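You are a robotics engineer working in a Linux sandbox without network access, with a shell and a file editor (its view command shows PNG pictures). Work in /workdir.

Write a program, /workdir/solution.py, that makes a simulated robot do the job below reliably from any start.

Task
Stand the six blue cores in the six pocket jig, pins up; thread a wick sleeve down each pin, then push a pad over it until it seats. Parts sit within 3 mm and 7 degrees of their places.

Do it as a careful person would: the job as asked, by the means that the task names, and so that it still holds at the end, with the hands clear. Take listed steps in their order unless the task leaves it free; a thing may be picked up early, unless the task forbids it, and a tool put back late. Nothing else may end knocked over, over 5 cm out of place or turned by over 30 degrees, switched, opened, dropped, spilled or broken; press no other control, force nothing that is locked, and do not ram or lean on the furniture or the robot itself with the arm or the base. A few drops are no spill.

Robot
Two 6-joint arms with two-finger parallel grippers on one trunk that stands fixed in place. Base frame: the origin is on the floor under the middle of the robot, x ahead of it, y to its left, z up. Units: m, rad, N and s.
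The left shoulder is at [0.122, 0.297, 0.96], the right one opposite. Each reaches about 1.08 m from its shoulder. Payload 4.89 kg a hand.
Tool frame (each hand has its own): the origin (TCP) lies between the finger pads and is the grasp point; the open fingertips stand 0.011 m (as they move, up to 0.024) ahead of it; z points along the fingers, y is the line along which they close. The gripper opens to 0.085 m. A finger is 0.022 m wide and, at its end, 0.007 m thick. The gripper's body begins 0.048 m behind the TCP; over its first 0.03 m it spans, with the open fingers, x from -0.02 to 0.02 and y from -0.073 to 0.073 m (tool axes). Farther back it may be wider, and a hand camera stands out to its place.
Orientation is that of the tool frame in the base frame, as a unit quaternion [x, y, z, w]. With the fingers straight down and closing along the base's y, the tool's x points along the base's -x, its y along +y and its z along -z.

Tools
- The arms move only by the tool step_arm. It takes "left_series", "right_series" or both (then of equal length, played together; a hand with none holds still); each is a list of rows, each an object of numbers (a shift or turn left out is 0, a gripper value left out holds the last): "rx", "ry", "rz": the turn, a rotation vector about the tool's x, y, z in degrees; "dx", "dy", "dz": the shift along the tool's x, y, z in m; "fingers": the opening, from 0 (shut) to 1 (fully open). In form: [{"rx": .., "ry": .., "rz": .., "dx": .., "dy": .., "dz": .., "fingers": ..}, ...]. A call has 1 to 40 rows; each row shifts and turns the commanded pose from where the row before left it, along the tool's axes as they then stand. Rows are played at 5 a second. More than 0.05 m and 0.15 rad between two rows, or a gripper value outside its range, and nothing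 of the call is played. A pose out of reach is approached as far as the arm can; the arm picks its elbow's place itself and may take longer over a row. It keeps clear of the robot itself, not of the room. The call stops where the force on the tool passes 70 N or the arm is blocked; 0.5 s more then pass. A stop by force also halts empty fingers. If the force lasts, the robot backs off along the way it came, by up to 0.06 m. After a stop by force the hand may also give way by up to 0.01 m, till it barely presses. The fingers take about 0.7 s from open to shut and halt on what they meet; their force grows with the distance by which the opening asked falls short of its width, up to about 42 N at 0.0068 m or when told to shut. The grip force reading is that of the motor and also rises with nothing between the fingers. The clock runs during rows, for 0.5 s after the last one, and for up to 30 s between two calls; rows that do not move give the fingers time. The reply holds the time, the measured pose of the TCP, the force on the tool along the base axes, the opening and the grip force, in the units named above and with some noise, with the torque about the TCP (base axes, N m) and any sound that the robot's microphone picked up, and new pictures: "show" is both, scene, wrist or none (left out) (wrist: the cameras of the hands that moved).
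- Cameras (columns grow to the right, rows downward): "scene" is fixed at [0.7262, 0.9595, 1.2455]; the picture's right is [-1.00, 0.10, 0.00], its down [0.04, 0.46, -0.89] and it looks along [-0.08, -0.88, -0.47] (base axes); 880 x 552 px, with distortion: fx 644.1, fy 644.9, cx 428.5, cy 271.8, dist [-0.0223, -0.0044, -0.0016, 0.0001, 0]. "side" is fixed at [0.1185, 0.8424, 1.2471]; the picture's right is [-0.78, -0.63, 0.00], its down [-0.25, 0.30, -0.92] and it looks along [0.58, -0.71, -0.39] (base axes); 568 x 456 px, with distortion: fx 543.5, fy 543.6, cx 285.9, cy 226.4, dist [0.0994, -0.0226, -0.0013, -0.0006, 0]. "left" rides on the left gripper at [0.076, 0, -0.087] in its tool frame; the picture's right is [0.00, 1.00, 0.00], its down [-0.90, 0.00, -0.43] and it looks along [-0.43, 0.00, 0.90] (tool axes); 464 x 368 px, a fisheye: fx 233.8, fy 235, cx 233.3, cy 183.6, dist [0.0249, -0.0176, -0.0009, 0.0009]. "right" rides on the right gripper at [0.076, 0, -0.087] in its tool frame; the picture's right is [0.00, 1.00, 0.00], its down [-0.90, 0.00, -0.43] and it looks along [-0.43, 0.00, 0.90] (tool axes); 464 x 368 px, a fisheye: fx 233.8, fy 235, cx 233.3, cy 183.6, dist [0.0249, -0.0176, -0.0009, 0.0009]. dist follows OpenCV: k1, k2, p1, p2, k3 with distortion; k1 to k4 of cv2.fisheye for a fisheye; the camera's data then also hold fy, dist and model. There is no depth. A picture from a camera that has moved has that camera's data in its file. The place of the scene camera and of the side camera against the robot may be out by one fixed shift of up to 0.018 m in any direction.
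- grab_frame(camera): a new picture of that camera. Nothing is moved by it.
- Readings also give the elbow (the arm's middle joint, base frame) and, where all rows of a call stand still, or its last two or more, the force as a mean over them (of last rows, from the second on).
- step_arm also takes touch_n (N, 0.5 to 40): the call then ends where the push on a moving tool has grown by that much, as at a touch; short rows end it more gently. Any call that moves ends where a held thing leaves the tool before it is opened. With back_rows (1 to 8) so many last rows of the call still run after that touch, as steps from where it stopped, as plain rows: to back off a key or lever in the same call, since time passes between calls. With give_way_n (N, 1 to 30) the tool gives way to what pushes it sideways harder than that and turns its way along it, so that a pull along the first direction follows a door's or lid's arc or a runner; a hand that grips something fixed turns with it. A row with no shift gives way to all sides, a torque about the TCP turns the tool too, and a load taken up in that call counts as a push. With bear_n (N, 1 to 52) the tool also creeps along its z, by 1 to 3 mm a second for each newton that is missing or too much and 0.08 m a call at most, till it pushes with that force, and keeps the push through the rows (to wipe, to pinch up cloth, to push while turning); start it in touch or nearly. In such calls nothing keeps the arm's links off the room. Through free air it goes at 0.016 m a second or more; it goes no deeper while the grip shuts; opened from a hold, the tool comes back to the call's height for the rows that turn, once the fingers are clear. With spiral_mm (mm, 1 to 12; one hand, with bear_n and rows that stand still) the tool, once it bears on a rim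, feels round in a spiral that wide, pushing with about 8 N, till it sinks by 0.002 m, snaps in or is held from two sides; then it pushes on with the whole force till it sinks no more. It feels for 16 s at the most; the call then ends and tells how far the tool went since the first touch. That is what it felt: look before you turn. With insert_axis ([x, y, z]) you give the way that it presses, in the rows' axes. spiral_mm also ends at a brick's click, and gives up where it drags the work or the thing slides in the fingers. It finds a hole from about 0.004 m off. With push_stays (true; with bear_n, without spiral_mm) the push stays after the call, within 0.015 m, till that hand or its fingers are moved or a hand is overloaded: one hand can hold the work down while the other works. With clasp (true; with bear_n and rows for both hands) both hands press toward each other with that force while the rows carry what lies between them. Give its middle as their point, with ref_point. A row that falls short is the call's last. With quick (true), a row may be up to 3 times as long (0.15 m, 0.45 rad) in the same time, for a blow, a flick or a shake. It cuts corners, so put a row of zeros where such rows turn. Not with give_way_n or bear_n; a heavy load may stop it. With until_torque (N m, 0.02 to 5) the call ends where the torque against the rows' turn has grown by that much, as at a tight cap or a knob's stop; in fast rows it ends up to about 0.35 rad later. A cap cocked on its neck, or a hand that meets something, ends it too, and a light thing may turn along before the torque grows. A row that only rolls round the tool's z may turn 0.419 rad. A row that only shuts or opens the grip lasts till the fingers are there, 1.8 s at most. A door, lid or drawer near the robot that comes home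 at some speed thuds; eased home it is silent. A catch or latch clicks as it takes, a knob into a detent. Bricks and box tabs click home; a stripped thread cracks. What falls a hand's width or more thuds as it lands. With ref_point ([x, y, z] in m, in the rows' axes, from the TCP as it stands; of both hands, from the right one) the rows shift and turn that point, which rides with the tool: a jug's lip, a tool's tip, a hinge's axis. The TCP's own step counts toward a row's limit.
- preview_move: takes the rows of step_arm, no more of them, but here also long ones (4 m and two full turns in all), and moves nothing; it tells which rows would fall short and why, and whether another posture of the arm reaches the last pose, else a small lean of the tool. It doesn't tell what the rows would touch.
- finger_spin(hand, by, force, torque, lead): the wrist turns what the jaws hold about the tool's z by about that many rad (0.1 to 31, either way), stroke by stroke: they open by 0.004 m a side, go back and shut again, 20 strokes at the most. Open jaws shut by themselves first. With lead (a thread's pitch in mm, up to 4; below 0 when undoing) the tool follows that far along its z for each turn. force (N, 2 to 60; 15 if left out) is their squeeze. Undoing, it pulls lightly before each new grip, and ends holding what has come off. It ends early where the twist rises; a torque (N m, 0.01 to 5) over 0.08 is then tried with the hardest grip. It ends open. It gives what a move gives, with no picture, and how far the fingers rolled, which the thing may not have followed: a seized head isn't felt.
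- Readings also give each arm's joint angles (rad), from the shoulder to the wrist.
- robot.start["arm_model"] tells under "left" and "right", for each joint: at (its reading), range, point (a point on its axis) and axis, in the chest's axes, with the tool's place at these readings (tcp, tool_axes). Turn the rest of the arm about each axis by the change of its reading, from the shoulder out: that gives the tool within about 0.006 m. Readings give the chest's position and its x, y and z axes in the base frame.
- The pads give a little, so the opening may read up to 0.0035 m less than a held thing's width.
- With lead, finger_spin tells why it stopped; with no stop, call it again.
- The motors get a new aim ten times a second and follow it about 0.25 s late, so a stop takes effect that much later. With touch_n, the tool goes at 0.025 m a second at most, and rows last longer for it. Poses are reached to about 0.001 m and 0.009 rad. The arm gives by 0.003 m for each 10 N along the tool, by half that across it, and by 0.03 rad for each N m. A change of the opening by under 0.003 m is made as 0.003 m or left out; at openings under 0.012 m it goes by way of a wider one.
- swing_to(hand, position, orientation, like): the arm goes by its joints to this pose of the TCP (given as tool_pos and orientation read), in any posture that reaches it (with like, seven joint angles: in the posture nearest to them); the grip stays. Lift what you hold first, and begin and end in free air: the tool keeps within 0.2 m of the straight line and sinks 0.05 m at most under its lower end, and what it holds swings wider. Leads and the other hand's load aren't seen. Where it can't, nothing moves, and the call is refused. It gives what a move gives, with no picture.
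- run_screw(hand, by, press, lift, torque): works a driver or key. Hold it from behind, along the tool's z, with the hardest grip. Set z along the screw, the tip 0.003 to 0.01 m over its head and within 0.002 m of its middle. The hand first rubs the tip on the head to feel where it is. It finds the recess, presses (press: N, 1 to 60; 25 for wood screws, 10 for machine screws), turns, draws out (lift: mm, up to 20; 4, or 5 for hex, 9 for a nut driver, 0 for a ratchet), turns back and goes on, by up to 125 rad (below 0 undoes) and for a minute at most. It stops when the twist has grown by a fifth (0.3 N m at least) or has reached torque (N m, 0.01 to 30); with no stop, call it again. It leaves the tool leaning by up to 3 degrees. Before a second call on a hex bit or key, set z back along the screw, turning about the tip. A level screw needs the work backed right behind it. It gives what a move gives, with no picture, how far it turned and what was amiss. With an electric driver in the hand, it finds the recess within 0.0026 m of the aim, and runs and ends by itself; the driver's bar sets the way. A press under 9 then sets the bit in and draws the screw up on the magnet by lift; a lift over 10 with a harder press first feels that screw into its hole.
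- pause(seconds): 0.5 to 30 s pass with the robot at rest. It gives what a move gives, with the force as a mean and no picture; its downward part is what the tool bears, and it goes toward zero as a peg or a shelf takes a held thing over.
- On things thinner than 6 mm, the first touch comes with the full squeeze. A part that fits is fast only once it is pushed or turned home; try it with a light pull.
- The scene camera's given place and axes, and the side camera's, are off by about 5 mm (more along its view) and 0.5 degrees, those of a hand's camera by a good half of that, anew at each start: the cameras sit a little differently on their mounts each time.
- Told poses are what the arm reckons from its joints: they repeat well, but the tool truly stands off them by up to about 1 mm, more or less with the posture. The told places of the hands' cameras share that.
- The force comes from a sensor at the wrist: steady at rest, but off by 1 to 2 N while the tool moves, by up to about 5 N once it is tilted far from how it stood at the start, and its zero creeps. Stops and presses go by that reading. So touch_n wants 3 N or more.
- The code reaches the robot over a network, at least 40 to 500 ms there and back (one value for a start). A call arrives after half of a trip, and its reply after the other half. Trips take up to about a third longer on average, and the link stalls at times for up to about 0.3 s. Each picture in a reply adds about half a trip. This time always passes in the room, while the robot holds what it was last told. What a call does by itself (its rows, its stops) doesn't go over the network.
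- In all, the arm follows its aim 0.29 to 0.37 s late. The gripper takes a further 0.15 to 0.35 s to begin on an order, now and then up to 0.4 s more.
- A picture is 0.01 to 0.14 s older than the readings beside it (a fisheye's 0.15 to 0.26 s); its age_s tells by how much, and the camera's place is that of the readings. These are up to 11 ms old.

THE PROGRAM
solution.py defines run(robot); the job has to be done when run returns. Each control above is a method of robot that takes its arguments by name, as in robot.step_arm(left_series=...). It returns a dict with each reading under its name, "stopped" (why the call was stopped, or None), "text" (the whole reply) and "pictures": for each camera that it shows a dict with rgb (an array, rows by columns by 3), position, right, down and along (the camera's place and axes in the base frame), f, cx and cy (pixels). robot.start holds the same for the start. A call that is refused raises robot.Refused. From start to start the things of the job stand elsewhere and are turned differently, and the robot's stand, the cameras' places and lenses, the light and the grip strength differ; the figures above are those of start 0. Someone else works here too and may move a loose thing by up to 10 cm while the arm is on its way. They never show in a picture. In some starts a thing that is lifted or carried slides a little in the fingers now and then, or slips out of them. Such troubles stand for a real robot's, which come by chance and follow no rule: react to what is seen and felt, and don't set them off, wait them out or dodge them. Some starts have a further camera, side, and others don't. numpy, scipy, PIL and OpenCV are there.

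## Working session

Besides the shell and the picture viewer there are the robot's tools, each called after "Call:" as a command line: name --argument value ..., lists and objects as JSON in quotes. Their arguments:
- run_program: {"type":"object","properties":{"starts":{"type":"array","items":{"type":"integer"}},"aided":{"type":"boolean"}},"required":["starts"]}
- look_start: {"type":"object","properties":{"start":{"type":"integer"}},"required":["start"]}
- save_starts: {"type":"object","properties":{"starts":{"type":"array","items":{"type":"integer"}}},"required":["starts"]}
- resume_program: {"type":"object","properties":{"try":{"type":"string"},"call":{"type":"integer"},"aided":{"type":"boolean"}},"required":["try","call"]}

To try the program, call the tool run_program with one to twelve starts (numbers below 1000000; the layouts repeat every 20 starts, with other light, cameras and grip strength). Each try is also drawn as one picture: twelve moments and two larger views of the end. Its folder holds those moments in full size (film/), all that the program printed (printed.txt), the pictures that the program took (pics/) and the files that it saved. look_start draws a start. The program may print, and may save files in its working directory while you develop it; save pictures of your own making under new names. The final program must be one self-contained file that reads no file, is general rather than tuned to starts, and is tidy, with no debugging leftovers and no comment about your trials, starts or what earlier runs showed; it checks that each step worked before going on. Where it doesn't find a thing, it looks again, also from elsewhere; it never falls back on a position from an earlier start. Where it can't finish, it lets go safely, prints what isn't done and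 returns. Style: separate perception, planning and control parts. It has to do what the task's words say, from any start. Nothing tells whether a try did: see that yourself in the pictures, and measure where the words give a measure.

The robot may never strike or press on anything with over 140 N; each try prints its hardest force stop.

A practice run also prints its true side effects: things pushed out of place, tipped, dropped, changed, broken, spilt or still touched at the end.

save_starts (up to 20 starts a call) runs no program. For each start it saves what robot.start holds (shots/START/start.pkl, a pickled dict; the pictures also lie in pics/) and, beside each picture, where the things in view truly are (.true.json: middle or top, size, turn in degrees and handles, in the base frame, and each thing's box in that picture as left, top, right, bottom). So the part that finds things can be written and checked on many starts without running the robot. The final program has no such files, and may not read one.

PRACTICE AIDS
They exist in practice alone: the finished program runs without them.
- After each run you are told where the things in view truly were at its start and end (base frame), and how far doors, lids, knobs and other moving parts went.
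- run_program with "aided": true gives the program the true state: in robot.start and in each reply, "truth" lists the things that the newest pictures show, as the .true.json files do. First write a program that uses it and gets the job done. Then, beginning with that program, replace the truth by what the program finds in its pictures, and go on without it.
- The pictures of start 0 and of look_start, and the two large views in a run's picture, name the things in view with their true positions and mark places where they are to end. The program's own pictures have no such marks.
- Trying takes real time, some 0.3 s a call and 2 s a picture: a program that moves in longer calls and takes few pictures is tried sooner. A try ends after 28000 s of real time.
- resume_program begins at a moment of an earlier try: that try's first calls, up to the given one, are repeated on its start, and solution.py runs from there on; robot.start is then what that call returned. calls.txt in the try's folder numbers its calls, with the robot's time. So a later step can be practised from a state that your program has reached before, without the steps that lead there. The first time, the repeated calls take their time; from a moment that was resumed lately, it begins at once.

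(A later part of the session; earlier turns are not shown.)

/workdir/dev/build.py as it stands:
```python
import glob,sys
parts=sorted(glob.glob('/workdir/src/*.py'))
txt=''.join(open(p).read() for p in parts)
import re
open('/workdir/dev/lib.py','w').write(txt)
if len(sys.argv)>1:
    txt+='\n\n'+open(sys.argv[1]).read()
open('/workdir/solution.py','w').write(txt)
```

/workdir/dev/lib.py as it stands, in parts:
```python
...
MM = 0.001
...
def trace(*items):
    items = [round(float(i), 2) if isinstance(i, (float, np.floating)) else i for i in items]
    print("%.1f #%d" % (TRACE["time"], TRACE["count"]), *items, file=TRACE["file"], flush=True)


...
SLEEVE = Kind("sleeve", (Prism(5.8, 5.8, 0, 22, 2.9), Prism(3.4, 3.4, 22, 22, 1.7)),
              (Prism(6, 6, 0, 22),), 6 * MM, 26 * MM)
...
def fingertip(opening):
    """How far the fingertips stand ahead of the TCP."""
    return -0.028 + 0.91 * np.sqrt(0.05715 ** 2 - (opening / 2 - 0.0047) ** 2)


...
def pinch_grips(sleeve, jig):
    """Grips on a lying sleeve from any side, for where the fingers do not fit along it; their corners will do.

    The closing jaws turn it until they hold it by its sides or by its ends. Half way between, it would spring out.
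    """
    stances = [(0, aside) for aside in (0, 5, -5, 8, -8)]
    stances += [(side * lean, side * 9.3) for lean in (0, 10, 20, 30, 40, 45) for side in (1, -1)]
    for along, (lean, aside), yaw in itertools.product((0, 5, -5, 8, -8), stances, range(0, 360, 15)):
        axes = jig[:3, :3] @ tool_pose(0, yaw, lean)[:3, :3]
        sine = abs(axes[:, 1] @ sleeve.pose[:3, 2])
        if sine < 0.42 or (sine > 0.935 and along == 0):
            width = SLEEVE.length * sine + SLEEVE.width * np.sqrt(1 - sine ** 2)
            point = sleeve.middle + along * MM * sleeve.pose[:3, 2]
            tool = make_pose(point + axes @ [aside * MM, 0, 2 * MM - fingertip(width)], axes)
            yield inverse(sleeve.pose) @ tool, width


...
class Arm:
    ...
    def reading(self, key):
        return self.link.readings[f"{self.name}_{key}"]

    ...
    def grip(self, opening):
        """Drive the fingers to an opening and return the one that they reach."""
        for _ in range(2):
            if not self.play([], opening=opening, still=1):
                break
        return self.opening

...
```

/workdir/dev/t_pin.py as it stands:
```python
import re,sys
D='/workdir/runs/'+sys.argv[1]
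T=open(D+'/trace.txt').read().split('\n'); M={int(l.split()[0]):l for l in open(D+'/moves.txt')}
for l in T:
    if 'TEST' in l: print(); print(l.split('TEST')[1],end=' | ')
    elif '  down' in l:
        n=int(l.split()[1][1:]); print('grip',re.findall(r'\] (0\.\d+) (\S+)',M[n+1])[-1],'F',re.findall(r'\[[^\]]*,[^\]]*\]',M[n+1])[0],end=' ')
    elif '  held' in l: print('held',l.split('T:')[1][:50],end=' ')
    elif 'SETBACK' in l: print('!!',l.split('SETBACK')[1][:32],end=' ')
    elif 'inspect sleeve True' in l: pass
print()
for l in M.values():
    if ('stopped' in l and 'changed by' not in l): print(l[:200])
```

```bash
cd /workdir; python3 dev/t_pin.py 035_start522; cat dev/exp_pinch.py; grep -n -i "force\|stop" runs/035_start522/calls.txt | head; cat src/50_arm.py
```

```text
grip ('0.0223', '39.6') F [0.2, 0.4, 2.3] held [ 0.4  0.2 -0.1] yaw 84/-89 tilt 91/90 
 20 0 0 0 True | grip ('0.0056', '38.2') F [0.1, 0.2, 1.6] held [-1.1 -0.4 -1.4] yaw 113/89 tilt 89/90 
 40 0 0 0 True | grip ('0.0168', '0.0') F [-1.0, -0.3, 5.9] !!  the fingers did not get a good  !!  a sleeve is not where it was se 
 55 0 0 0 True | grip ('0.0056', '38.1') F [0.9, -1.0, 2.0] held [1.1 1.7 8.3] yaw -37/87 tilt 88/90 
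 70 0 0 0 True | grip ('0.0223', '39.7') F [0.8, 0.0, 0.5] held [-1.1  1.   1.3] yaw -38/142 tilt 86/90 
 82 0 0 0 True | grip ('0.0223', '40.3') F [0.6, 0.0, 0.6] held [-0.7  1.   1. ] yaw -38/141 tilt 93/90 
 20 0 8 0 True | !!  a sleeve seems to have moved 
 40 0 8 0 True | grip ('0.0', '29.9') F [0.4, -0.2, 6.8] !!  the fingers did not get a good  
 55 0 8 0 True | grip ('0.0056', '38.1') F [0.4, 0.7, 2.2] held [-6.4  2.9 15.7] yaw -131/120 tilt 77/90 
 70 0 8 0 True | grip ('0.0223', '39.5') F [-0.2, 0.1, 0.8] held [ 0.2 -0.3 -0.1] yaw -118/65 tilt 88/90 
 82 0 8 0 True | grip ('0.0223', '39.7') F [0.1, 0.6, 3.3] held [-0.3 -0.2 -0.5] yaw -125/64 tilt 88/90 
 20 20 9.3 0 True | grip ('0.0056', '37.7') F [0.2, -1.7, 0.2] held [-1.1  0.6  1.6] yaw -99/62 tilt 82/90 
 40 20 9.3 0 True | grip ('0.0', '29.9') F [0.8, -0.4, 8.4] !!  the fingers did not get a good  
 55 20 9.3 0 True | grip ('0.0', '29.6') F [0.0, -1.5, 8.5] !!  the fingers did not get a good  
 70 20 9.3 0 True | grip ('0.0053', '38.7') F [1.1, -0.3, 1.2] held [0.  0.1 7.8] yaw -36/74 tilt 90/90 
 82 20 9.3 0 True | grip ('0.0223', '39.4') F [-0.2, -1.3, 1.1] held [-3.3  1.6  2. ] yaw -36/143 tilt 90/90 
 20 40 9.3 0 True | grip ('0.0056', '38.0') F [1.2, -0.5, 1.2] held [-0.4 -0.2  3. ] yaw -60/143 tilt 90/90 
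 40 40 9.3 0 True | grip ('0.0056', '38.2') F [-0.4, -2.0, 4.5] held [-0.3 -0.2 -2.8] yaw -98/121 tilt 89/90 
 55 40 9.3 0 True | grip ('0.0', '32.5') F [-3.9, 0.6, 11.6] !!  the fingers did not get a good  
 70 40 9.3 0 True | grip ('0.0216', '40.0') F [1.8, -1.0, 1.2] held [-1.1 -1.5  2. ] yaw 83/70 tilt 74/90 
 82 40 9.3 0 True | grip ('0.0223', '40.4') F [2.7, 0.2, 1.7] held [-0.4 -0.1 -0.2] yaw 77/78 tilt 90/90 
 20 0 9.3 5 True | !!  a sleeve seems to have moved 
 45 0 9.3 5 True | grip ('0.0053', '37.2') F [0.6, 0.0, 1.5] held [-1.8 -5.7 -0.5] yaw 122/77 tilt 90/90 
 20 0 9.3 -5 True | grip ('0.0053', '37.2') F [0.9, -0.3, 0.8] held [ 0.3 -1.9  0.4] yaw 103/123 tilt 90/90 
 45 0 9.3 -5 False | 
 20 0 9.3 8 True | grip ('0.0056', '38.0') F [0.4, -0.3, 0.3] held [-1.5  4.3  9.9] yaw 80/104 tilt 87/90 
 45 0 9.3 8 True | grip ('0.0', '25.1') F [1.2, -1.0, 4.8] !!  the fingers did not get a good  
 20 0 9.3 -8 True | grip ('0.0056', '37.9') F [0.8, 0.1, 0.0] held [-0.4 -2.7  0.4] yaw 102/122 tilt 90/90 
 45 0 9.3 -8 False | 
 20 40 9.3 5 True | grip ('0.0056', '38.1') F [0.1, -1.9, 0.5] held [0.9 1.5 1.4] yaw 81/102 tilt 76/90 
 45 40 9.3 5 True | grip ('0.0056', '37.8') F [1.5, -1.0, 0.5] held [-0.9 -4.5  4.5] yaw 119/81 tilt 69/90 
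 20 40 9.3 -5 True | grip ('0.0056', '37.2') F [0.5, -1.5, 1.0] held [ 2.3 -1.4 -0.2] yaw 105/126 tilt 90/90 
 45 40 9.3 -5 True | grip ('0.0053', '37.1') F [-0.8, -1.6, 4.5] held [-3.3 -1.2  2.3] yaw 73/107 tilt 90/90 
 20 40 9.3 8 True | grip ('0.0056', '38.1') F [0.9, -3.1, 3.6] held [ 0.3 -3.5 -2.3] yaw 101/72 tilt 90/90 
 45 40 9.3 8 True | grip ('0.0', '32.3') F [-0.8, -2.0, 0.4] !!  the fingers did not get a good  
 20 40 9.3 -8 True | grip ('0.0056', '37.4') F [-0.2, -2.0, 1.0] held [2.1 2.3 1.4] yaw -121/44 tilt 96/90 
 45 40 9.3 -8 True | grip ('0.0', '30.0') F [-2.0, -1.8, 4.4] !!  the fingers did not get a good  grip ('0.0053', '37.8') F [0.9, -1.0, -0.8] held [ 0.2 -0.   0.1] yaw 135/90 tilt 0/0 
39 1135.6 left 1 [0.0] {} [610.7 -11.9 788.4] [-1.0, -0.3, 5.9] 0.0168 0.0 stopped in row 1 (left hand): the force on the tool passed its limit a []

def resumed(robot, run, start, cal, guess, layers):
    import pickle, json
    from PIL import Image
    TRACE['file'] = open('trace.txt', 'w')
    D = '/workdir/runs/%s/pics/' % run
    st = pickle.load(open('/workdir/shots/%d/start.pkl' % start, 'rb'))
    now = dict(robot.start)
    class Fake:
        Refused = robot.Refused
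        start = st
        step_arm = staticmethod(lambda **k: robot.step_arm(**k))
    job = Job(Fake())
    job.mover.arms['left'].link.readings.update(now)
    def load(n, hand):
        pic = json.load(open(D + '%03d_%s.json' % (n, hand)))
        pic['rgb'] = np.array(Image.open(D + '%03d_%s.png' % (n, hand)).convert('RGB'))
        return View(pic, job.mover.arms[hand].mount, 0.085)
    jig, jigs = jig_pose(guess, np.pi / 2), []
    for hand, numbers in zip(HANDS, cal):
        jigs.append(calibrate([load(n, hand) for n in numbers], jig))
    mean = np.mean(jigs, axis=0)
    W = job.world
    W.jig = jig_pose(mean[:3, 3], np.arctan2(mean[1, 0], mean[0, 0]))
    for i in range(6):
        W.stacks[i] = [replace(W.placed(k, i), inspected=True) for k in LAYERS[:layers[i]]]
    job.mover.active = min(HANDS, key=lambda h: -pose_gap(job.mover.arms[h].pose, Mover.PARKED[h])[0])
    return job


def dump(job):
    import pickle
    pickle.dump(dict(views=TRACE['views'], cal={h: (a.mount.nominal, a.mount.correction, job.world.jig) for h, a in job.mover.arms.items()}), open('log.pkl', 'wb'))


def run(robot):
    import traceback
    job = resumed(robot, '026_start522', 522, ((4, 6, 7, 9), (18, 20, 21, 23)), [0.74, 0.06, 0.786], [1, 2, 2, 2, 2, 2])
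    W, P, H = job.world, job.planner, job.handler
    try:
        job.scout.survey(np.array([0.702, 0.043, 0.763]))
        for _ in range(8):
            job.catch_up()
            s = W.parts(SLEEVE)[0]
            if not s.inspected: job.attempt(job.inspect, s)
            elif job.attempt(H.transfer, P.shifting(s, range(6))): break
        home = W.parts(SLEEVE)[0].middle.copy()
        tests = [(phi, lean, aside, 0, d) for lean, aside in ((0, 0), (0, 5), (0, 8)) for d in (5, -5, 8, -8) for phi in (38, 53)]
        tests += [(phi, lean, 9.3, 0, d) for lean in (20, 40) for d in (6, -6) for phi in (38, 53)]
        for phi, lean, aside, along, d in tests:
            for _ in range(3):
                job.catch_up()
                s = W.parts(SLEEVE)[0]
                s.inspected = False
                if job.attempt(job.inspect, s, 'left'): break
            obs, found = W.obstacles(), None
            base = np.degrees(np.arctan2(s.pose[1, 2], s.pose[0, 2]))
            yaws = sorted((((base + sg * phi + k * 180) + 180) % 360 - 180 for sg in (1, -1) for k in (0, 1)), key=abs)
            for yaw, side in itertools.product(yaws, (-1, 1)):
                axes = tool_pose(0, yaw, side * lean)[:3, :3]
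                sine = abs(axes[:, 1] @ s.pose[:3, 2])
                width = SLEEVE.length * sine + SLEEVE.width * np.sqrt(1 - sine ** 2) + 2 * abs(d) * MM
                ax = s.pose[:3, 2] * np.sign(s.pose[:3, 2] @ axes[:, 0] * side)
                tool = make_pose(s.middle + along * MM * ax + axes @ [side * aside * MM, d * MM * np.sign((s.pose[:3, 2] @ axes[:, 0]) * (s.pose[:3, 2] @ axes[:, 1]) * side), 2 * MM - fingertip(6 * MM)], axes)
                g = Grasp('left', s, inverse(s.pose) @ tool, width, width + 7 * MM)
                if P.body('left', g.opening).passes([g.pose, shifted(g.pose, HOVER * Z)], obs, 0.3 * MM):
                    found = g; break
            trace('TEST', phi, lean, aside, along, d, found is not None)
            if found:
                job.scout.confirm = lambda part, view: True
                ok = job.attempt(H.transfer, Transfer(g, inverse(g.tool), shifted(s.pose, (home - s.middle) * [1, 1, 0])))
                trace('RESULT', ok)
        job.fill(SLEEVE)
        print(list(job.undone()))
    except Exception:
        print(traceback.format_exc()[-900:])
    dump(job)


# ======================================================================================
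# Control
# ======================================================================================

class Trouble(Exception):
    """A step did not go as planned."""


class Surprise(Trouble):
    """The bench is not as it was thought to be, at least about this spot."""

    def __init__(self, message, spot=None):
        super().__init__(message)
        self.spot = spot


class NoWay(Trouble):
    """No clear path leads to a pose."""


class Slip(Trouble):
    """The robot stopped because what it held seemed to leave the fingers."""


class Link:
    """The robot and its latest readings."""

    def __init__(self, robot):
        self.robot, self.readings = robot, dict(robot.start)

    def step(self, **arguments):
        try:
            reply = self.robot.step_arm(**arguments)
        except self.robot.Refused as refusal:
            raise Trouble(f"the robot refused a move: {refusal}") from refusal
        self.readings.update(reply)
        trace_call(arguments, reply)
        return reply


def row_between(before, after):
    step = inverse(before) @ after
    values = np.round([*step[:3, 3], *np.degrees(turn_vector(step[:3, :3]))], 6)
    return dict(zip(("dx", "dy", "dz", "rx", "ry", "rz"), map(float, values)))


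class Arm:
    """One arm: its readings, its camera, its motions and the part that it holds."""

    FULL_OPENING = 0.085
    ROWS_A_CALL = 40

    def __init__(self, link, name):
        self.link, self.name, self.load = link, name, None
        self.kinematics = Kinematics(link.readings, name)
        told = View(link.readings["pictures"][name], Mount(np.eye(4)), self.opening).told
        self.mount = Mount(inverse(self.pose) @ told)

    def reading(self, key):
        return self.link.readings[f"{self.name}_{key}"]

    @property
    def pose(self):
        return make_pose(self.reading("tool_pos"), Rotation.from_quat(self.reading("orientation")).as_matrix())

    @property
    def opening(self):
        return max(0.0, self.reading("width"))

    def play(self, poses, opening=None, still=0, look=False, **options):
        """Run through the poses, one a row, and return why the robot stopped early, if it did.

        The fingers close on the way, but open only on arrival.
        """
        opens_at = None if opening is None else 0 if opening < self.opening else len(poses)
        poses = poses + [poses[-1] if poses else self.pose] * still
        for end in reversed(range(len(poses), 0, -self.ROWS_A_CALL)):
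            first = max(0, end - self.ROWS_A_CALL)
            rows = list(map(row_between, [self.pose] + poses[first:end], poses[first:end]))
            if opens_at in range(first, end):
                rows[opens_at - first]["fingers"] = float(np.clip(opening / self.FULL_OPENING, 0, 1))
            if look and end == len(poses):
                options["show"] = "wrist"
            reply = self.link.step(**{f"{self.name}_series": rows}, **options)
            if reply["stopped"] or "out of reach" in reply["text"]:
                return reply["stopped"] or "out of reach"
        return None

    def follow(self, poses, **options):
        """Run through the poses and make sure that the last one is reached."""
        goal = poses[-1] if poses else self.pose
        for _ in range(2):
            stopped = self.play(poses, **options)
            if stopped and "left the tool" in stopped:
                raise Slip(f"the {self.name} hand lost its hold")
            if stopped:
                raise Surprise(f"the {self.name} arm stopped: {stopped}")
            distance, angle = pose_gap(self.pose, goal)
            if distance < 6 * MM and angle < 0.04:
                return
            trace("  short", distance * 1000, angle)
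            poses = straight(self.pose, goal, 0.01)
        raise Trouble(f"the {self.name} arm fell short by {distance / MM:.0f} mm")

    def shift(self, shift, **options):
        self.follow(straight(self.pose, shifted(self.pose, shift), 0.015), **options)

    def lower(self, goal, force, step=4 * MM, up=Z):
        """Line up over the goal and come down on it until the tool meets that force; returns the height left."""
        over = shifted(goal, ((self.pose - goal)[:3, 3] @ up) * up)
        self.play(straight(self.pose, over, step, 0.03) + [over] + straight(over, goal, step), touch_n=force)
        return (self.pose - goal)[:3, 3] @ up

    def grip(self, opening):
        """Drive the fingers to an opening and return the one that they reach."""
        for _ in range(2):
            if not self.play([], opening=opening, still=1):
                break
        return self.opening

    def view(self):
        """The picture that came with the latest reply."""
        trace_view(self)
        return View(self.link.readings["pictures"][self.name], self.mount, self.opening)

    def look(self):
        self.play([], still=1, look=True)
        return self.view()


class Mover:
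    """Takes either hand to a pose along a clear path, with the other hand out of the way."""

    PARKED = {"left": tool_pose([0.45, 0.62, 1.05]), "right": tool_pose([0.45, -0.62, 1.05])}

    def __init__(self, robot, world):
        link = Link(robot)
        self.arms = {hand: Arm(link, hand) for hand in HANDS}
        self.world, self.active = world, HANDS[0]

    @property
    def hands(self):
        """Both hands, the one at work first."""
        return sorted(HANDS, key=lambda hand: hand != self.active)

    def path(self, hand, goal, opening=None):
        arm = self.arms[hand]
        opening = arm.opening if opening is None else min(arm.opening, opening)
        body = Body(arm.kinematics, opening, arm.load, reserve=0.3)
        path = plan_path(body, arm.pose, goal, self.world.transit_obstacles())
        if path is None:
            raise NoWay(f"the {hand} arm has no clear way")
        return path

    def park(self, hand):
        if pose_gap(self.arms[hand].pose, self.PARKED[hand])[0] > 0.02:
            self.arms[hand].follow(self.path(hand, self.PARKED[hand]))

    def go(self, hand, goal, opening=None, look=False):
        """Take a hand to a pose; with 'look', return the picture from there."""
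        path, arm = self.path(hand, goal, opening), self.arms[hand]
        self.park(next(other for other in HANDS if other != hand))
        self.active = hand
        arm.follow(path, opening=opening, still=2 if look else 1, look=look)
        return arm.view() if look else None
```

```bash
cd /workdir/dev; python3 - <<'E'
s=open('exp_pinch.py').read()
a=s.index("        tests = [(phi");b=s.index("        for phi, lean, aside, along, d in tests:")
s=s[:a]+"""        tests = [(phi, lean, aside, along, 0) for lean, aside, along in ((0, 0, 0), (0, 8, 0), (20, 9.3, 0), (40, 9.3, 0), (0, 9.3, 5), (40, 9.3, 5), (40, 9.3, -5)) for phi in (32, 42, 52, 62)]
        plain = H.close_on
        def close_on(arm, grasp, squeeze):
            if grasp.width < 15 * MM or grasp.part.kind is not SLEEVE: return plain(arm, grasp, squeeze)
            arm.grip(grasp.width - 2.5 * MM)
            trace('LIGHT', round(grasp.width * 1000, 1), arm.opening * 1000, arm.reading('gripper_force'), arm.reading('ft_force'))
            return arm.reading('gripper_force') > 3
        H.close_on = close_on
"""+s[b:]
s=s.replace("2 * MM - fingertip(6 * MM)","2 * MM - fingertip(width)")
open('exp_pinch2.py','w').write(s)
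E
python3 build.py exp_pinch2.py
```

```text
(no output)
```

Call:
resume_program --try "026_start522" --call 270 --aided true

```text
start 522: the program ran to its end; ended at 1803 s after 252 calls; force stops 0; side effects: none; picture: runs/037_start522/film.png
truly, at the start (base frame, m): blue core middle [0.612, 0.421, 0.773], turned 100.0 degrees; blue core middle [0.617, 0.365, 0.773], turned 96.0 degrees; blue core middle [0.623, 0.309, 0.773], turned 89.0 degrees; blue core middle [0.706, 0.43, 0.773], turned -86.0 degrees; blue core middle [0.712, 0.374, 0.773], turned -91.0 degrees; blue core middle [0.717, 0.318, 0.773], turned -82.0 degrees; long wick sleeve middle [0.676, -0.12, 0.776], turned -85.0 degrees; bored pad middle [0.672, -0.381, 0.769], turned -167.0 degrees; bored pad middle [0.623, 0.188, 0.769], turned 167.0 degrees; bored pad middle [0.591, 0.131, 0.769], turned 52.0 degrees; bored pad middle [0.679, 0.192, 0.769], turned -48.0 degrees; bored pad middle [0.865, 0.072, 0.769], turned 136.0 degrees; bored pad middle [0.572, -0.229, 0.769], turned 51.0 degrees; wick holder middle [0.668, -0.035, 0.766], turned -85.0 degrees; sample stand middle [0.745, -0.204, 0.806], turned -90.0 degrees; shallow core tray middle [0.664, 0.369, 0.767], turned -85.0 degrees
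truly, at the end (base frame, m): blue core middle [0.74, 0.132, 0.806], turned -90.0 degrees; long wick sleeve middle [0.741, 0.18, 0.823], turned -81.0 degrees; blue core middle [0.74, 0.036, 0.806], turned -90.0 degrees; long wick sleeve middle [0.74, -0.06, 0.823], turned -75.0 degrees; blue core middle [0.74, -0.06, 0.806], turned -90.0 degrees; long wick sleeve middle [0.74, 0.132, 0.823], turned -82.0 degrees; blue core middle [0.74, 0.083, 0.806], turned -90.0 degrees; long wick sleeve middle [0.74, 0.084, 0.823], turned -83.0 degrees; blue core middle [0.74, -0.013, 0.806], turned -90.0 degrees; long wick sleeve middle [0.74, 0.036, 0.823], turned -76.0 degrees; blue core middle [0.74, 0.18, 0.806], turned -90.0 degrees; long wick sleeve middle [0.74, -0.013, 0.823], turned -108.0 degrees; bored pad middle [0.672, -0.381, 0.769], turned -167.0 degrees; bored pad middle [0.623, 0.188, 0.769], turned 167.0 degrees; bored pad middle [0.591, 0.131, 0.769], turned 52.0 degrees; bored pad middle [0.679, 0.192, 0.769], turned -48.0 degrees
Setback: the fingers did not get a good hold of a sleeve.
Setback: the fingers did not get a good hold of a sleeve.
Setback: the fingers did not get a good hold of a sleeve.
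Setback: the fingers did not get a good hold of a sleeve.
Setback: the fingers did not get a good hold of a sleeve.
Setback: the fingers did not get a good hold of a sleeve.
Setback: the fingers did not get a good hold of a sleeve.
Setback: the fingers did not get a good hold of a sleeve.
Setback: the fingers did not get a good hold of a sleeve.
Setback: the fingers did not get a good hold of a sleeve.
Setback: the fingers did not get a good hold of a sleeve.
Setback: the fingers did not get a good hold of a sleeve.
Setback: the fingers did not get a good hold of a sleeve.
Setback: the fingers did not get a good hold of a sleeve.
Setback: the fingers did not get a good hold of a sleeve.
Setback: the fingers did not get a good hold of a sleeve.
Setback: the fingers did not get a good hold of a sleeve.
Setback: the fingers did not get a good hold of a sleeve.
Setback: the fingers did not get a good hold of a sleeve.
Setback: the fingers did not get a good hold of a sleeve.
Setback: the fingers did not get a good hold of a sleeve.
Setback: the fingers did not get a good hold of a sleeve.
Setback: the fingers did not get a good hold of a sleeve.
Setback: the fingers did not get a good hold of a sleeve.
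['pocket 1 has no pad', 'pocket 2 has no pad', 'pocket 3 has no pad', 'pocket 4 has no pad', 'pocket 5 has no pad', 'pocket 6 has no pad']
```

```bash
cd /workdir; grep "TEST\|LIGHT\|held\|inspect sleeve\|SETBACK" runs/037_start522/trace.txt | cut -c1-140 | sed 's/the fingers did not get a good hold of a sleeve/nohold/' | awk '{ $1=""; $2=""; print }' | sed -e 's/\[0\.[0-9 .-]*\]$//' | tail -125
```

```text
  inspect sleeve True 3 0.53 T:[-0.9 0.2 0.1] yaw -172/8 tilt 90/90 
  held [0.3 0.3 0.09 0. ] [ 0.03 -0. 0.03] 22.3 T:[0.2 0.5 0.4] yaw 87/-90 tilt 90/90
  inspect sleeve True 3 0.58 T:[-0.5 0.1 0.1] yaw 88/88 tilt 90/90 
  TEST 32 0 0 0 0 True
  LIGHT 16.7 14.4 0.1 [0.0, 0.2, 0.6]
  SETBACK nohold
  inspect sleeve True 3 0.58 T:[0.2 0.8 0.1] yaw 96/96 tilt 90/90 
  TEST 42 0 0 0 0 True
  LIGHT 19.2 16.3 0.1 [0.5, -0.1, 0.3]
  SETBACK nohold
  inspect sleeve True 3 0.56 T:[0.1 0. 0.1] yaw -96/83 tilt 90/90 
  TEST 52 0 0 0 0 True
  LIGHT 21.0 18.4 0.1 [0.2, -0.1, 0.4]
  SETBACK nohold
  inspect sleeve True 3 0.53 T:[-0.4 0.4 0.1] yaw -58/121 tilt 90/90 
  TEST 62 0 0 0 0 True
  LIGHT 22.2 22.1 8.9 [0.9, -0.4, 0.3]
  held [ 0.65 0.67 -0.41 0. ] [-0.15 -0.05 -0.11] 22.1 T:[-0.3 0.7 -0.1] yaw -59/122 tilt 89/90
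  inspect sleeve True 3 0.58 T:[-0.2 0.1 0.1] yaw -58/122 tilt 90/90 
  TEST 32 0 8 0 0 True
  LIGHT 16.7 14.4 0.1 [0.5, -0.5, 0.7]
  SETBACK nohold
  inspect sleeve True 3 0.55 T:[0.1 0.2 0.1] yaw -60/120 tilt 90/90 
  TEST 42 0 8 0 0 True
  LIGHT 19.2 16.3 0.0 [0.1, 0.1, 0.1]
  SETBACK nohold
  inspect sleeve True 3 0.55 T:[0.1 0.6 0.1] yaw -61/119 tilt 90/90 
  TEST 52 0 8 0 0 True
  LIGHT 21.0 18.4 0.3 [-0.1, -1.0, 0.4]
  SETBACK nohold
  inspect sleeve True 3 0.56 T:[0.4 0.1 0.1] yaw 113/113 tilt 90/90 
  TEST 62 0 8 0 0 True
  LIGHT 22.2 22.1 8.0 [0.5, 0.1, 1.5]
  held [ 0.6 0.6 -0.21 0. ] [-0.07 -0.05 -0.04] 22.1 T:[ 0.1 0.5 -0.4] yaw 113/113 tilt 90/90
  inspect sleeve True 3 0.55 T:[-0.2 0.6 0.1] yaw 113/113 tilt 90/90 
  TEST 32 20 9.3 0 0 True
  LIGHT 16.7 14.4 0.2 [0.2, -1.1, 1.0]
  SETBACK nohold
  inspect sleeve True 3 0.58 T:[-0. 0.1 0.1] yaw 112/112 tilt 90/90 
  TEST 42 20 9.3 0 0 True
  LIGHT 19.2 16.3 0.1 [-0.2, -1.5, 1.1]
  SETBACK nohold
  inspect sleeve True 3 0.56 T:[ 0.2 -0.1 0.1] yaw 112/112 tilt 90/90 
  TEST 52 20 9.3 0 0 True
  LIGHT 21.0 18.4 0.1 [-0.2, -0.9, 1.5]
  SETBACK nohold
  inspect sleeve True 3 0.63 T:[0.2 0. 0.1] yaw 113/113 tilt 90/90 
  TEST 62 20 9.3 0 0 True
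  LIGHT 22.2 19.6 0.0 [0.0, -1.0, 0.5]
  SETBACK nohold
  inspect sleeve True 3 0.59 T:[ 0.1 -0.2 0.1] yaw 70/71 tilt 90/90 
  TEST 32 40 9.3 0 0 True
  LIGHT 16.7 14.4 0.1 [0.8, -1.6, 1.4]
  SETBACK nohold
  inspect sleeve True 3 0.57 T:[ 0.2 -0.3 0.1] yaw 70/70 tilt 90/90 
  TEST 42 40 9.3 0 0 True
  LIGHT 19.2 16.3 0.0 [0.9, -0.9, 0.1]
  SETBACK nohold
  inspect sleeve True 3 0.58 T:[ 0. -0.2 0.1] yaw 70/70 tilt 90/90 
  TEST 52 40 9.3 0 0 True
  LIGHT 21.0 18.4 0.1 [2.2, -1.1, 0.8]
  SETBACK nohold
  inspect sleeve True 3 0.6 T:[0.1 0.2 0.1] yaw 70/70 tilt 90/90 
  TEST 62 40 9.3 0 0 True
  LIGHT 22.2 19.6 0.3 [1.8, -0.7, 1.0]
  SETBACK nohold
  inspect sleeve True 3 0.55 T:[0.1 0. 0.1] yaw 74/74 tilt 90/90 
  TEST 32 0 9.3 5 0 True
  LIGHT 16.7 14.4 0.0 [-0.3, -0.3, 0.4]
  SETBACK nohold
  inspect sleeve True 3 0.54 T:[-0. 0. 0.1] yaw 74/75 tilt 90/90 
  TEST 42 0 9.3 5 0 True
  LIGHT 19.2 16.3 0.0 [-0.1, -0.3, 0.7]
  SETBACK nohold
  inspect sleeve True 3 0.57 T:[-0. 0.1 0.1] yaw 74/73 tilt 90/90 
  TEST 52 0 9.3 5 0 True
  LIGHT 21.0 18.4 0.1 [0.7, 0.0, -0.7]
  SETBACK nohold
  inspect sleeve True 3 0.54 T:[0.1 0.2 0.1] yaw 74/74 tilt 90/90 
  TEST 62 0 9.3 5 0 True
  LIGHT 22.2 19.2 0.0 [0.4, 0.1, -0.1]
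  SETBACK nohold
  inspect sleeve True 3 0.58 T:[ 0.1 -0. 0.1] yaw 74/75 tilt 90/90 [ 0.58 0.58 1.94 -0.02]
  TEST 32 40 9.3 5 0 True
  LIGHT 16.7 14.4 0.0 [1.2, -1.9, 1.6]
  SETBACK nohold
  inspect sleeve True 3 0.56 T:[-0.1 -0. 0.1] yaw 74/74 tilt 90/90 
  TEST 42 40 9.3 5 0 True
  LIGHT 19.2 16.3 0.0 [1.0, -1.2, 1.2]
  SETBACK nohold
  inspect sleeve True 3 0.58 T:[-0.1 0.1 0.1] yaw 74/74 tilt 90/90 
  TEST 52 40 9.3 5 0 True
  LIGHT 21.0 18.4 0.0 [1.6, -0.9, 0.9]
  SETBACK nohold
  inspect sleeve True 3 0.59 T:[ 0. -0. 0.1] yaw 74/74 tilt 90/90 
  TEST 62 40 9.3 5 0 False
  inspect sleeve True 3 0.58 T:[0. 0. 0.1] yaw 74/74 tilt 90/90 
  TEST 32 40 9.3 -5 0 True
  LIGHT 16.7 14.4 0.1 [1.3, -2.0, 0.5]
  SETBACK nohold
  inspect sleeve True 3 0.53 T:[0. 0.1 0.1] yaw 74/75 tilt 90/90 
  TEST 42 40 9.3 -5 0 True
  LIGHT 19.2 16.1 0.1 [2.0, -1.1, 1.4]
  SETBACK nohold
  inspect sleeve True 3 0.58 T:[ 0.1 -0.1 0.1] yaw 74/75 tilt 90/90 
  TEST 52 40 9.3 -5 0 True
  LIGHT 21.0 18.4 0.3 [2.0, -1.2, 1.8]
  SETBACK nohold
  inspect sleeve True 3 0.55 T:[ 0.3 -0.2 0.1] yaw 74/74 tilt 90/90 
  TEST 62 40 9.3 -5 0 False
  held [0.43 0.45 0.56 0. ] [ 0.07 -0.01 0.06] 5.3 T:[ 0.2 0.4 -0.1] yaw -74/90 tilt 0/0
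```

```bash
cd /workdir/dev; python3 - <<'E'
s=open('exp_pinch2.py').read()
a=s.index("            arm.grip(grasp.width - 2.5 * MM)");b=s.index("        H.close_on = close_on")
s=s[:a]+"""            steps = []
            for opening in np.arange(grasp.width - 2.5 * MM, 9 * MM, -3.2 * MM):
                arm.grip(opening); steps.append((round(arm.opening * 1000, 1), arm.reading('gripper_force'), arm.reading('ft_force')[2]))
            trace('LIGHT', round(grasp.width * 1000, 1), steps)
            ok = plain(arm, grasp, squeeze)
            trace('LIGHT end', arm.opening * 1000, arm.reading('ft_force'))
            return ok
"""+s[b:]
s=s.replace("((0, 0, 0), (0, 8, 0), (20, 9.3, 0), (40, 9.3, 0), (0, 9.3, 5), (40, 9.3, 5), (40, 9.3, -5))","((0, 0, 0), (0, 5, 0), (0, 8, 0), (20, 9.3, 0), (40, 9.3, 0), (40, 9.3, -5))")
open('exp_pinch3.py','w').write(s)
E
python3 build.py exp_pinch3.py
```

```text
(no output)
```

Call:
resume_program --try "026_start522" --call 270 --aided true

```text
start 522: the program ran to its end; ended at 2069 s after 360 calls; force stops 0; side effects: none; picture: runs/038_start522/film.png
truly, at the start (base frame, m): blue core middle [0.612, 0.421, 0.773], turned 100.0 degrees; blue core middle [0.617, 0.365, 0.773], turned 96.0 degrees; blue core middle [0.623, 0.309, 0.773], turned 89.0 degrees; blue core middle [0.706, 0.43, 0.773], turned -86.0 degrees; blue core middle [0.712, 0.374, 0.773], turned -91.0 degrees; blue core middle [0.717, 0.318, 0.773], turned -82.0 degrees; long wick sleeve middle [0.676, -0.12, 0.776], turned -85.0 degrees; bored pad middle [0.672, -0.381, 0.769], turned -167.0 degrees; bored pad middle [0.623, 0.188, 0.769], turned 167.0 degrees; bored pad middle [0.591, 0.131, 0.769], turned 52.0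 degrees; bored pad middle [0.679, 0.192, 0.769], turned -48.0 degrees; bored pad middle [0.865, 0.072, 0.769], turned 136.0 degrees; bored pad middle [0.572, -0.229, 0.769], turned 51.0 degrees; wick holder middle [0.668, -0.035, 0.766], turned -85.0 degrees; sample stand middle [0.745, -0.204, 0.806], turned -90.0 degrees; shallow core tray middle [0.664, 0.369, 0.767], turned -85.0 degrees
truly, at the end (base frame, m): blue core middle [0.74, 0.132, 0.806], turned -90.0 degrees; long wick sleeve middle [0.741, 0.18, 0.823], turned -81.0 degrees; blue core middle [0.74, 0.036, 0.806], turned -90.0 degrees; long wick sleeve middle [0.74, -0.06, 0.823], turned -26.0 degrees; blue core middle [0.74, -0.06, 0.806], turned -90.0 degrees; long wick sleeve middle [0.74, 0.132, 0.823], turned -82.0 degrees; blue core middle [0.74, 0.083, 0.806], turned -90.0 degrees; long wick sleeve middle [0.74, 0.084, 0.823], turned -83.0 degrees; blue core middle [0.74, -0.013, 0.806], turned -90.0 degrees; long wick sleeve middle [0.74, 0.036, 0.823], turned -76.0 degrees; blue core middle [0.74, 0.18, 0.806], turned -90.0 degrees; long wick sleeve middle [0.74, -0.013, 0.823], turned -108.0 degrees; bored pad middle [0.672, -0.381, 0.769], turned -167.0 degrees; bored pad middle [0.623, 0.188, 0.769], turned 167.0 degrees; bored pad middle [0.591, 0.131, 0.769], turned 52.0 degrees; bored pad middle [0.679, 0.192, 0.769], turned -48.0 degrees
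truly, parts that move: belt stop key slides from 0 (shut) to 5 (open) mm: -0 at the start, -0 to -0 on the way, -0 at the end; counter zero key slides from 0 (shut) to 5 (open) mm: -0 at the start, -0 to -0 on the way, -0 at the end; emergency stop slides from 0 (shut) to 9 (open) mm: -0 at the start, -0 to -0 on the way, -0 at the end; belt start key slides from 0 (shut) to 5 (open) mm: -0 at the start, -0 to -0 on the way, -0 at the end
Setback: a sleeve has slipped out of the left hand.
Setback: the fingers did not get a good hold of a sleeve.
Setback: the fingers did not get a good hold of a sleeve.
Setback: the fingers did not get a good hold of a sleeve.
Setback: a sleeve has slipped out of the left hand.
Setback: the fingers did not get a good hold of a sleeve.
Setback: the fingers did not get a good hold of a sleeve.
Setback: the fingers did not get a good hold of a sleeve.
['pocket 1 has no pad', 'pocket 2 has no pad', 'pocket 3 has no pad', 'pocket 4 has no pad', 'pocket 5 has no pad', 'pocket 6 has no pad']
```

```bash
cd /workdir; grep "TEST\|LIGHT\|held\|inspect sleeve\|SETBACK" runs/038_start522/trace.txt | sed 's/the fingers did not get a good hold of a sleeve/nohold/' | awk '{ $1=""; $2=""; print }' | sed -e 's/\[0\.[0-9 .-]*\]$//' -e 's/np.float64//g' -e 's/held \[[^]]*\] \[[^]]*\]/held/' -e 's/inspect sleeve True 3/insp/' | tr '\n' '|' | sed 's/TEST/\nTEST/g' | tr -s ' ' | cut -c1-330
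```

```text
 insp 0.52 T:[-0.8 0.2 0.1] yaw -172/9 tilt 90/90 | held 22.3 T:[-0. 1.1 0.5] yaw 90/-90 tilt 89/90| insp 0.56 T:[-0.4 0.1 0.1] yaw 87/85 tilt 90/90 | 
TEST 32 0 0 0 0 True| LIGHT 16.7 [(14.4, 0.0, 1.0), (11.5, 0.0, 0.6)]| LIGHT end 5.3 [0.3, -0.1, 0.6]| held 5.3 T:[-3.7 -1.4 4. ] yaw 107/85 tilt 80/90| insp 0.61 T:[-0.2 0.3 0.1] yaw 117/118 tilt 90/90 | 
TEST 42 0 0 0 0 True| LIGHT 19.2 [(16.8, 0.0, 0.3), (13.9, 0.1, 0.5), (10.0, 0.0, 0.6)]| LIGHT end 5.3 [0.1, -0.6, 2.9]| held 5.3 T:[ 2.6 -0.2 -0.2] yaw 76/117 tilt 93/90| insp 0.57 T:[0. 0.5 0.1] yaw 76/76 tilt 90/90 | 
TEST 52 0 0 0 0 True| LIGHT 21.0 [(16.3, 0.0, 0.3), (15.1, 0.0, 0.5), (12.4, 0.2, 0.3)]| LIGHT end 5.3 [1.0, -0.4, -0.1]| held 5.3 T:[-4. -3.6 11.9] yaw -51/76 tilt 90/90| insp 0.56 T:[-0.3 0.8 0.1] yaw -53/128 tilt 90/90 | 
TEST 62 0 0 0 0 True| LIGHT 22.2 [(22.1, 6.1, 0.9), (22.1, 21.7, 0.8), (21.6, 38.4, 0.8), (21.6, 39.1, 0.5)]| LIGHT end 21.6 [0.3, 0.0, 0.7]| held 21.6 T:[ 0.2 -0.1 -0.4] yaw -52/128 tilt 90/90| insp 0.53 T:[0.1 0.2 0.1] yaw -53/128 tilt 90/90 | 
TEST 32 0 5 0 0 True| LIGHT 16.7 [(14.4, 0.0, 0.5), (10.3, 0.0, 0.6)]| LIGHT end 4.8 [-0.3, -1.8, 2.5]| SETBACK a sleeve has slipped out of the left hand| insp 0.59 T:[-0.5 0.9 0.1] yaw -84/96 tilt 90/90 [ 0.59 0.59 1.11 -0.06]| insp 0.57 T:[-0.6 0.9 0.1] yaw -84/96 tilt 90/90 | 
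TEST 42 0 5 0 0 True| LIGHT 19.2 [(16.8, 0.1, 0.2), (13.9, 0.1, 0.2), (10.0, 0.1, 0.4)]| LIGHT end 0.0 [0.7, -0.6, 6.3]| SETBACK nohold| insp 0.58 T:[ 0.1 -0.2 0.1] yaw 54/54 tilt 90/90 | 
TEST 52 0 5 0 0 True| LIGHT 21.0 [(18.7, 0.1, -0.1), (14.9, 0.1, 0.3), (12.0, 0.1, 0.1)]| LIGHT end 5.6 [0.5, 0.0, 0.1]| held 5.6 T:[-5. -1.2 1.5] yaw -104/54 tilt 72/90| insp 0.6 T:[-0.5 0.5 0.1] yaw -73/106 tilt 90/90 | 
TEST 62 0 5 0 0 True| LIGHT 22.2 [(22.1, 6.1, 0.6), (22.1, 21.5, 0.8), (22.1, 38.3, 0.8), (22.1, 39.0, 0.6)]| LIGHT end 22.1 [0.7, 0.0, 0.7]| held 22.1 T:[0.1 0.5 0.6] yaw -75/106 tilt 89/90| insp 0.56 T:[-0. 0.5 0.1] yaw -74/106 tilt 90/90 | 
TEST 32 0 8 0 0 True| LIGHT 16.7 [(14.9, 0.0, 0.6), (10.8, 0.0, 0.6)]| LIGHT end 5.6 [0.8, 0.4, 0.5]| held 5.6 T:[-6.3 1.7 1.1] yaw -115/106 tilt 84/90| insp 0.57 T:[0.3 0.9 0.1] yaw -106/73 tilt 90/90 [ 0.57 0.57 1.46 -0.03]| 
TEST 42 0 8 0 0 True| LIGHT 19.2 [(16.8, 0.1, 0.5), (13.9, 0.1, 0.5), (10.0, 0.0, 0.2)]| LIGHT end 5.3 [-0.6, 0.5, 0.2]| held 5.3 T:[-5.3 -2.3 0.3] yaw 116/73 tilt 90/90| insp 0.55 T:[-0.2 -0.1 0.1] yaw 115/116 tilt 90/90 | 
TEST 52 0 8 0 0 True| LIGHT 21.0 [(18.7, 0.1, 0.5), (14.9, 0.1, 0.5), (12.0, 0.0, 0.4)]| LIGHT end 0.0 [-1.1, 1.3, 8.2]| SETBACK nohold| insp 0.6 T:[ 0.2 -0. 0.1] yaw -116/65 tilt 90/90 | 
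TEST 62 0 8 0 0 True| LIGHT 22.2 [(19.9, 0.1, 0.2), (16.8, 0.1, 0.2), (12.7, 0.0, -0.1), (10.0, 0.0, 0.2)]| LIGHT end 5.6 [0.3, -0.3, 0.1]| held 5.6 T:[-6.1 -5.2 -1.1] yaw -53/64 tilt 90/90| insp 0.59 T:[-0.6 0.8 0.1] yaw -53/127 tilt 90/90 | 
TEST 32 20 9.3 0 0 True| LIGHT 16.7 [(13.9, 0.1, 1.6), (11.2, 0.1, 0.9)]| LIGHT end 0.0 [-0.5, -0.3, 10.9]| SETBACK nohold| insp 0.56 T:[-0.5 0.6 0.1] yaw 99/98 tilt 90/90 | 
TEST 42 20 9.3 0 0 True| LIGHT 19.2 [(16.8, 0.4, 0.7), (13.9, 0.1, 0.2), (10.0, 0.2, 2.3)]| LIGHT end 5.3 [0.7, 1.6, 4.7]| held 4.8 T:[-2.7 2.3 -2.9] yaw -119/99 tilt 90/90| insp 0.55 T:[-0.3 -0.3 0.1] yaw -119/61 tilt 90/90 | 
TEST 52 20 9.3 0 0 True| LIGHT 21.0 [(18.7, 0.1, 1.3), (14.9, 0.1, 0.8), (12.0, 0.1, 1.7)]| LIGHT end 4.3 [-1.0, -4.2, 6.2]| SETBACK a sleeve has slipped out of the left hand| insp 0.61 T:[-0.5 0.7 0.1] yaw -81/98 tilt 90/90 [ 0.61 0.61 1.53 -0.4 ]| insp 0.56 T:[-0.3 0.2 0.1] yaw -81/100 tilt 90/90 | 
TEST 62 20 9.3 0 0 True| LIGHT 22.2 [(19.9, 0.1, 1.9), (16.8, 0.2, 1.0), (12.0, 0.4, 3.5), (10.3, 0.3, 3.7)]| LIGHT end 5.3 [-0.5, -0.7, 3.8]| held 5.3 T:[-0.8 1.8 -2. ] yaw -142/99 tilt 90/90| insp 0.6 T:[-0.2 0.6 0.1] yaw -142/38 tilt 90/90 [ 0.6 0.6 1.06 -0.18]| 
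TEST 32 40 9.3 0 0 True| LIGHT 16.7 [(13.9, 0.0, 1.1), (10.8, 0.0, 1.3)]| LIGHT end 5.6 [-0.8, -2.7, 3.4]| held 5.6 T:[-0.1 0.2 -2.6] yaw -118/38 tilt 90/90| insp 0.57 T:[0.3 0.4 0.1] yaw -118/63 tilt 90/90 | 
TEST 42 40 9.3 0 0 True| LIGHT 19.2 [(16.8, 0.0, 1.9), (12.4, 0.8, 3.7), (8.9, 0.1, 4.0)]| LIGHT end 5.6 [0.4, -3.0, 4.0]| held 5.6 T:[-0.9 -0.4 -2.2] yaw -78/63 tilt 90/90| insp 0.54 T:[0.1 0.5 0.1] yaw -77/104 tilt 90/90 | 
TEST 52 40 9.3 0 0 True| LIGHT 21.0 [(18.7, 0.0, 1.4), (14.9, 0.2, 1.4), (12.0, 0.0, 3.1)]| LIGHT end 0.0 [-0.8, -0.9, 11.1]| SETBACK nohold| insp 0.61 T:[0.3 0.3 0.1] yaw 70/71 tilt 90/90 | 
TEST 62 40 9.3 0 0 True| LIGHT 22.2 [(19.9, 0.2, 1.0), (16.8, 0.0, 1.9), (13.2, 0.1, 3.4), (10.3, 0.0, 2.9)]| LIGHT end 1.6 [1.0, -4.8, 5.9]| SETBACK nohold| insp 0.57 T:[0.1 0.3 0.1] yaw 113/112 tilt 90/90 | 
TEST 32 40 9.3 -5 0 True| LIGHT 16.7 [(13.9, 0.1, 0.5), (10.8, 0.0, 0.6)]| LIGHT end 5.3 [0.0, -2.0, 1.2]| held 5.3 T:[ 7.9 -4.1 -0.4] yaw 97/112 tilt 85/90| insp 0.58 T:[0.5 0.1 0.1] yaw 81/81 tilt 90/90 | 
TEST 42 40 9.3 -5 0 True| LIGHT 19.2 [(16.8, 0.0, 1.9), (13.9, 0.2, 1.2), (10.0, 0.1, 2.2)]| LIGHT end 5.3 [0.8, -2.0, 3.5]| held 5.3 T:[3. 5.5 1.4] yaw 66/81 tilt 105/90| insp 0.56 T:[-0. 0.3 0.1] yaw 117/118 tilt 90/90 | 
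TEST 52 40 9.3 -5 0 True| LIGHT 21.0 [(18.7, 0.0, 0.9), (14.9, 0.2, 1.4), (12.0, 0.3, 2.1)]| LIGHT end 0.0 [-1.1, -1.4, 11.1]| SETBACK nohold| insp 0.56 T:[-0.2 0.9 0.1] yaw 83/83 tilt 90/90 | 
TEST 62 40 9.3 -5 0 False| held 5.3 T:[-0. -0. 0.] yaw -23/90 tilt 0/0|
```

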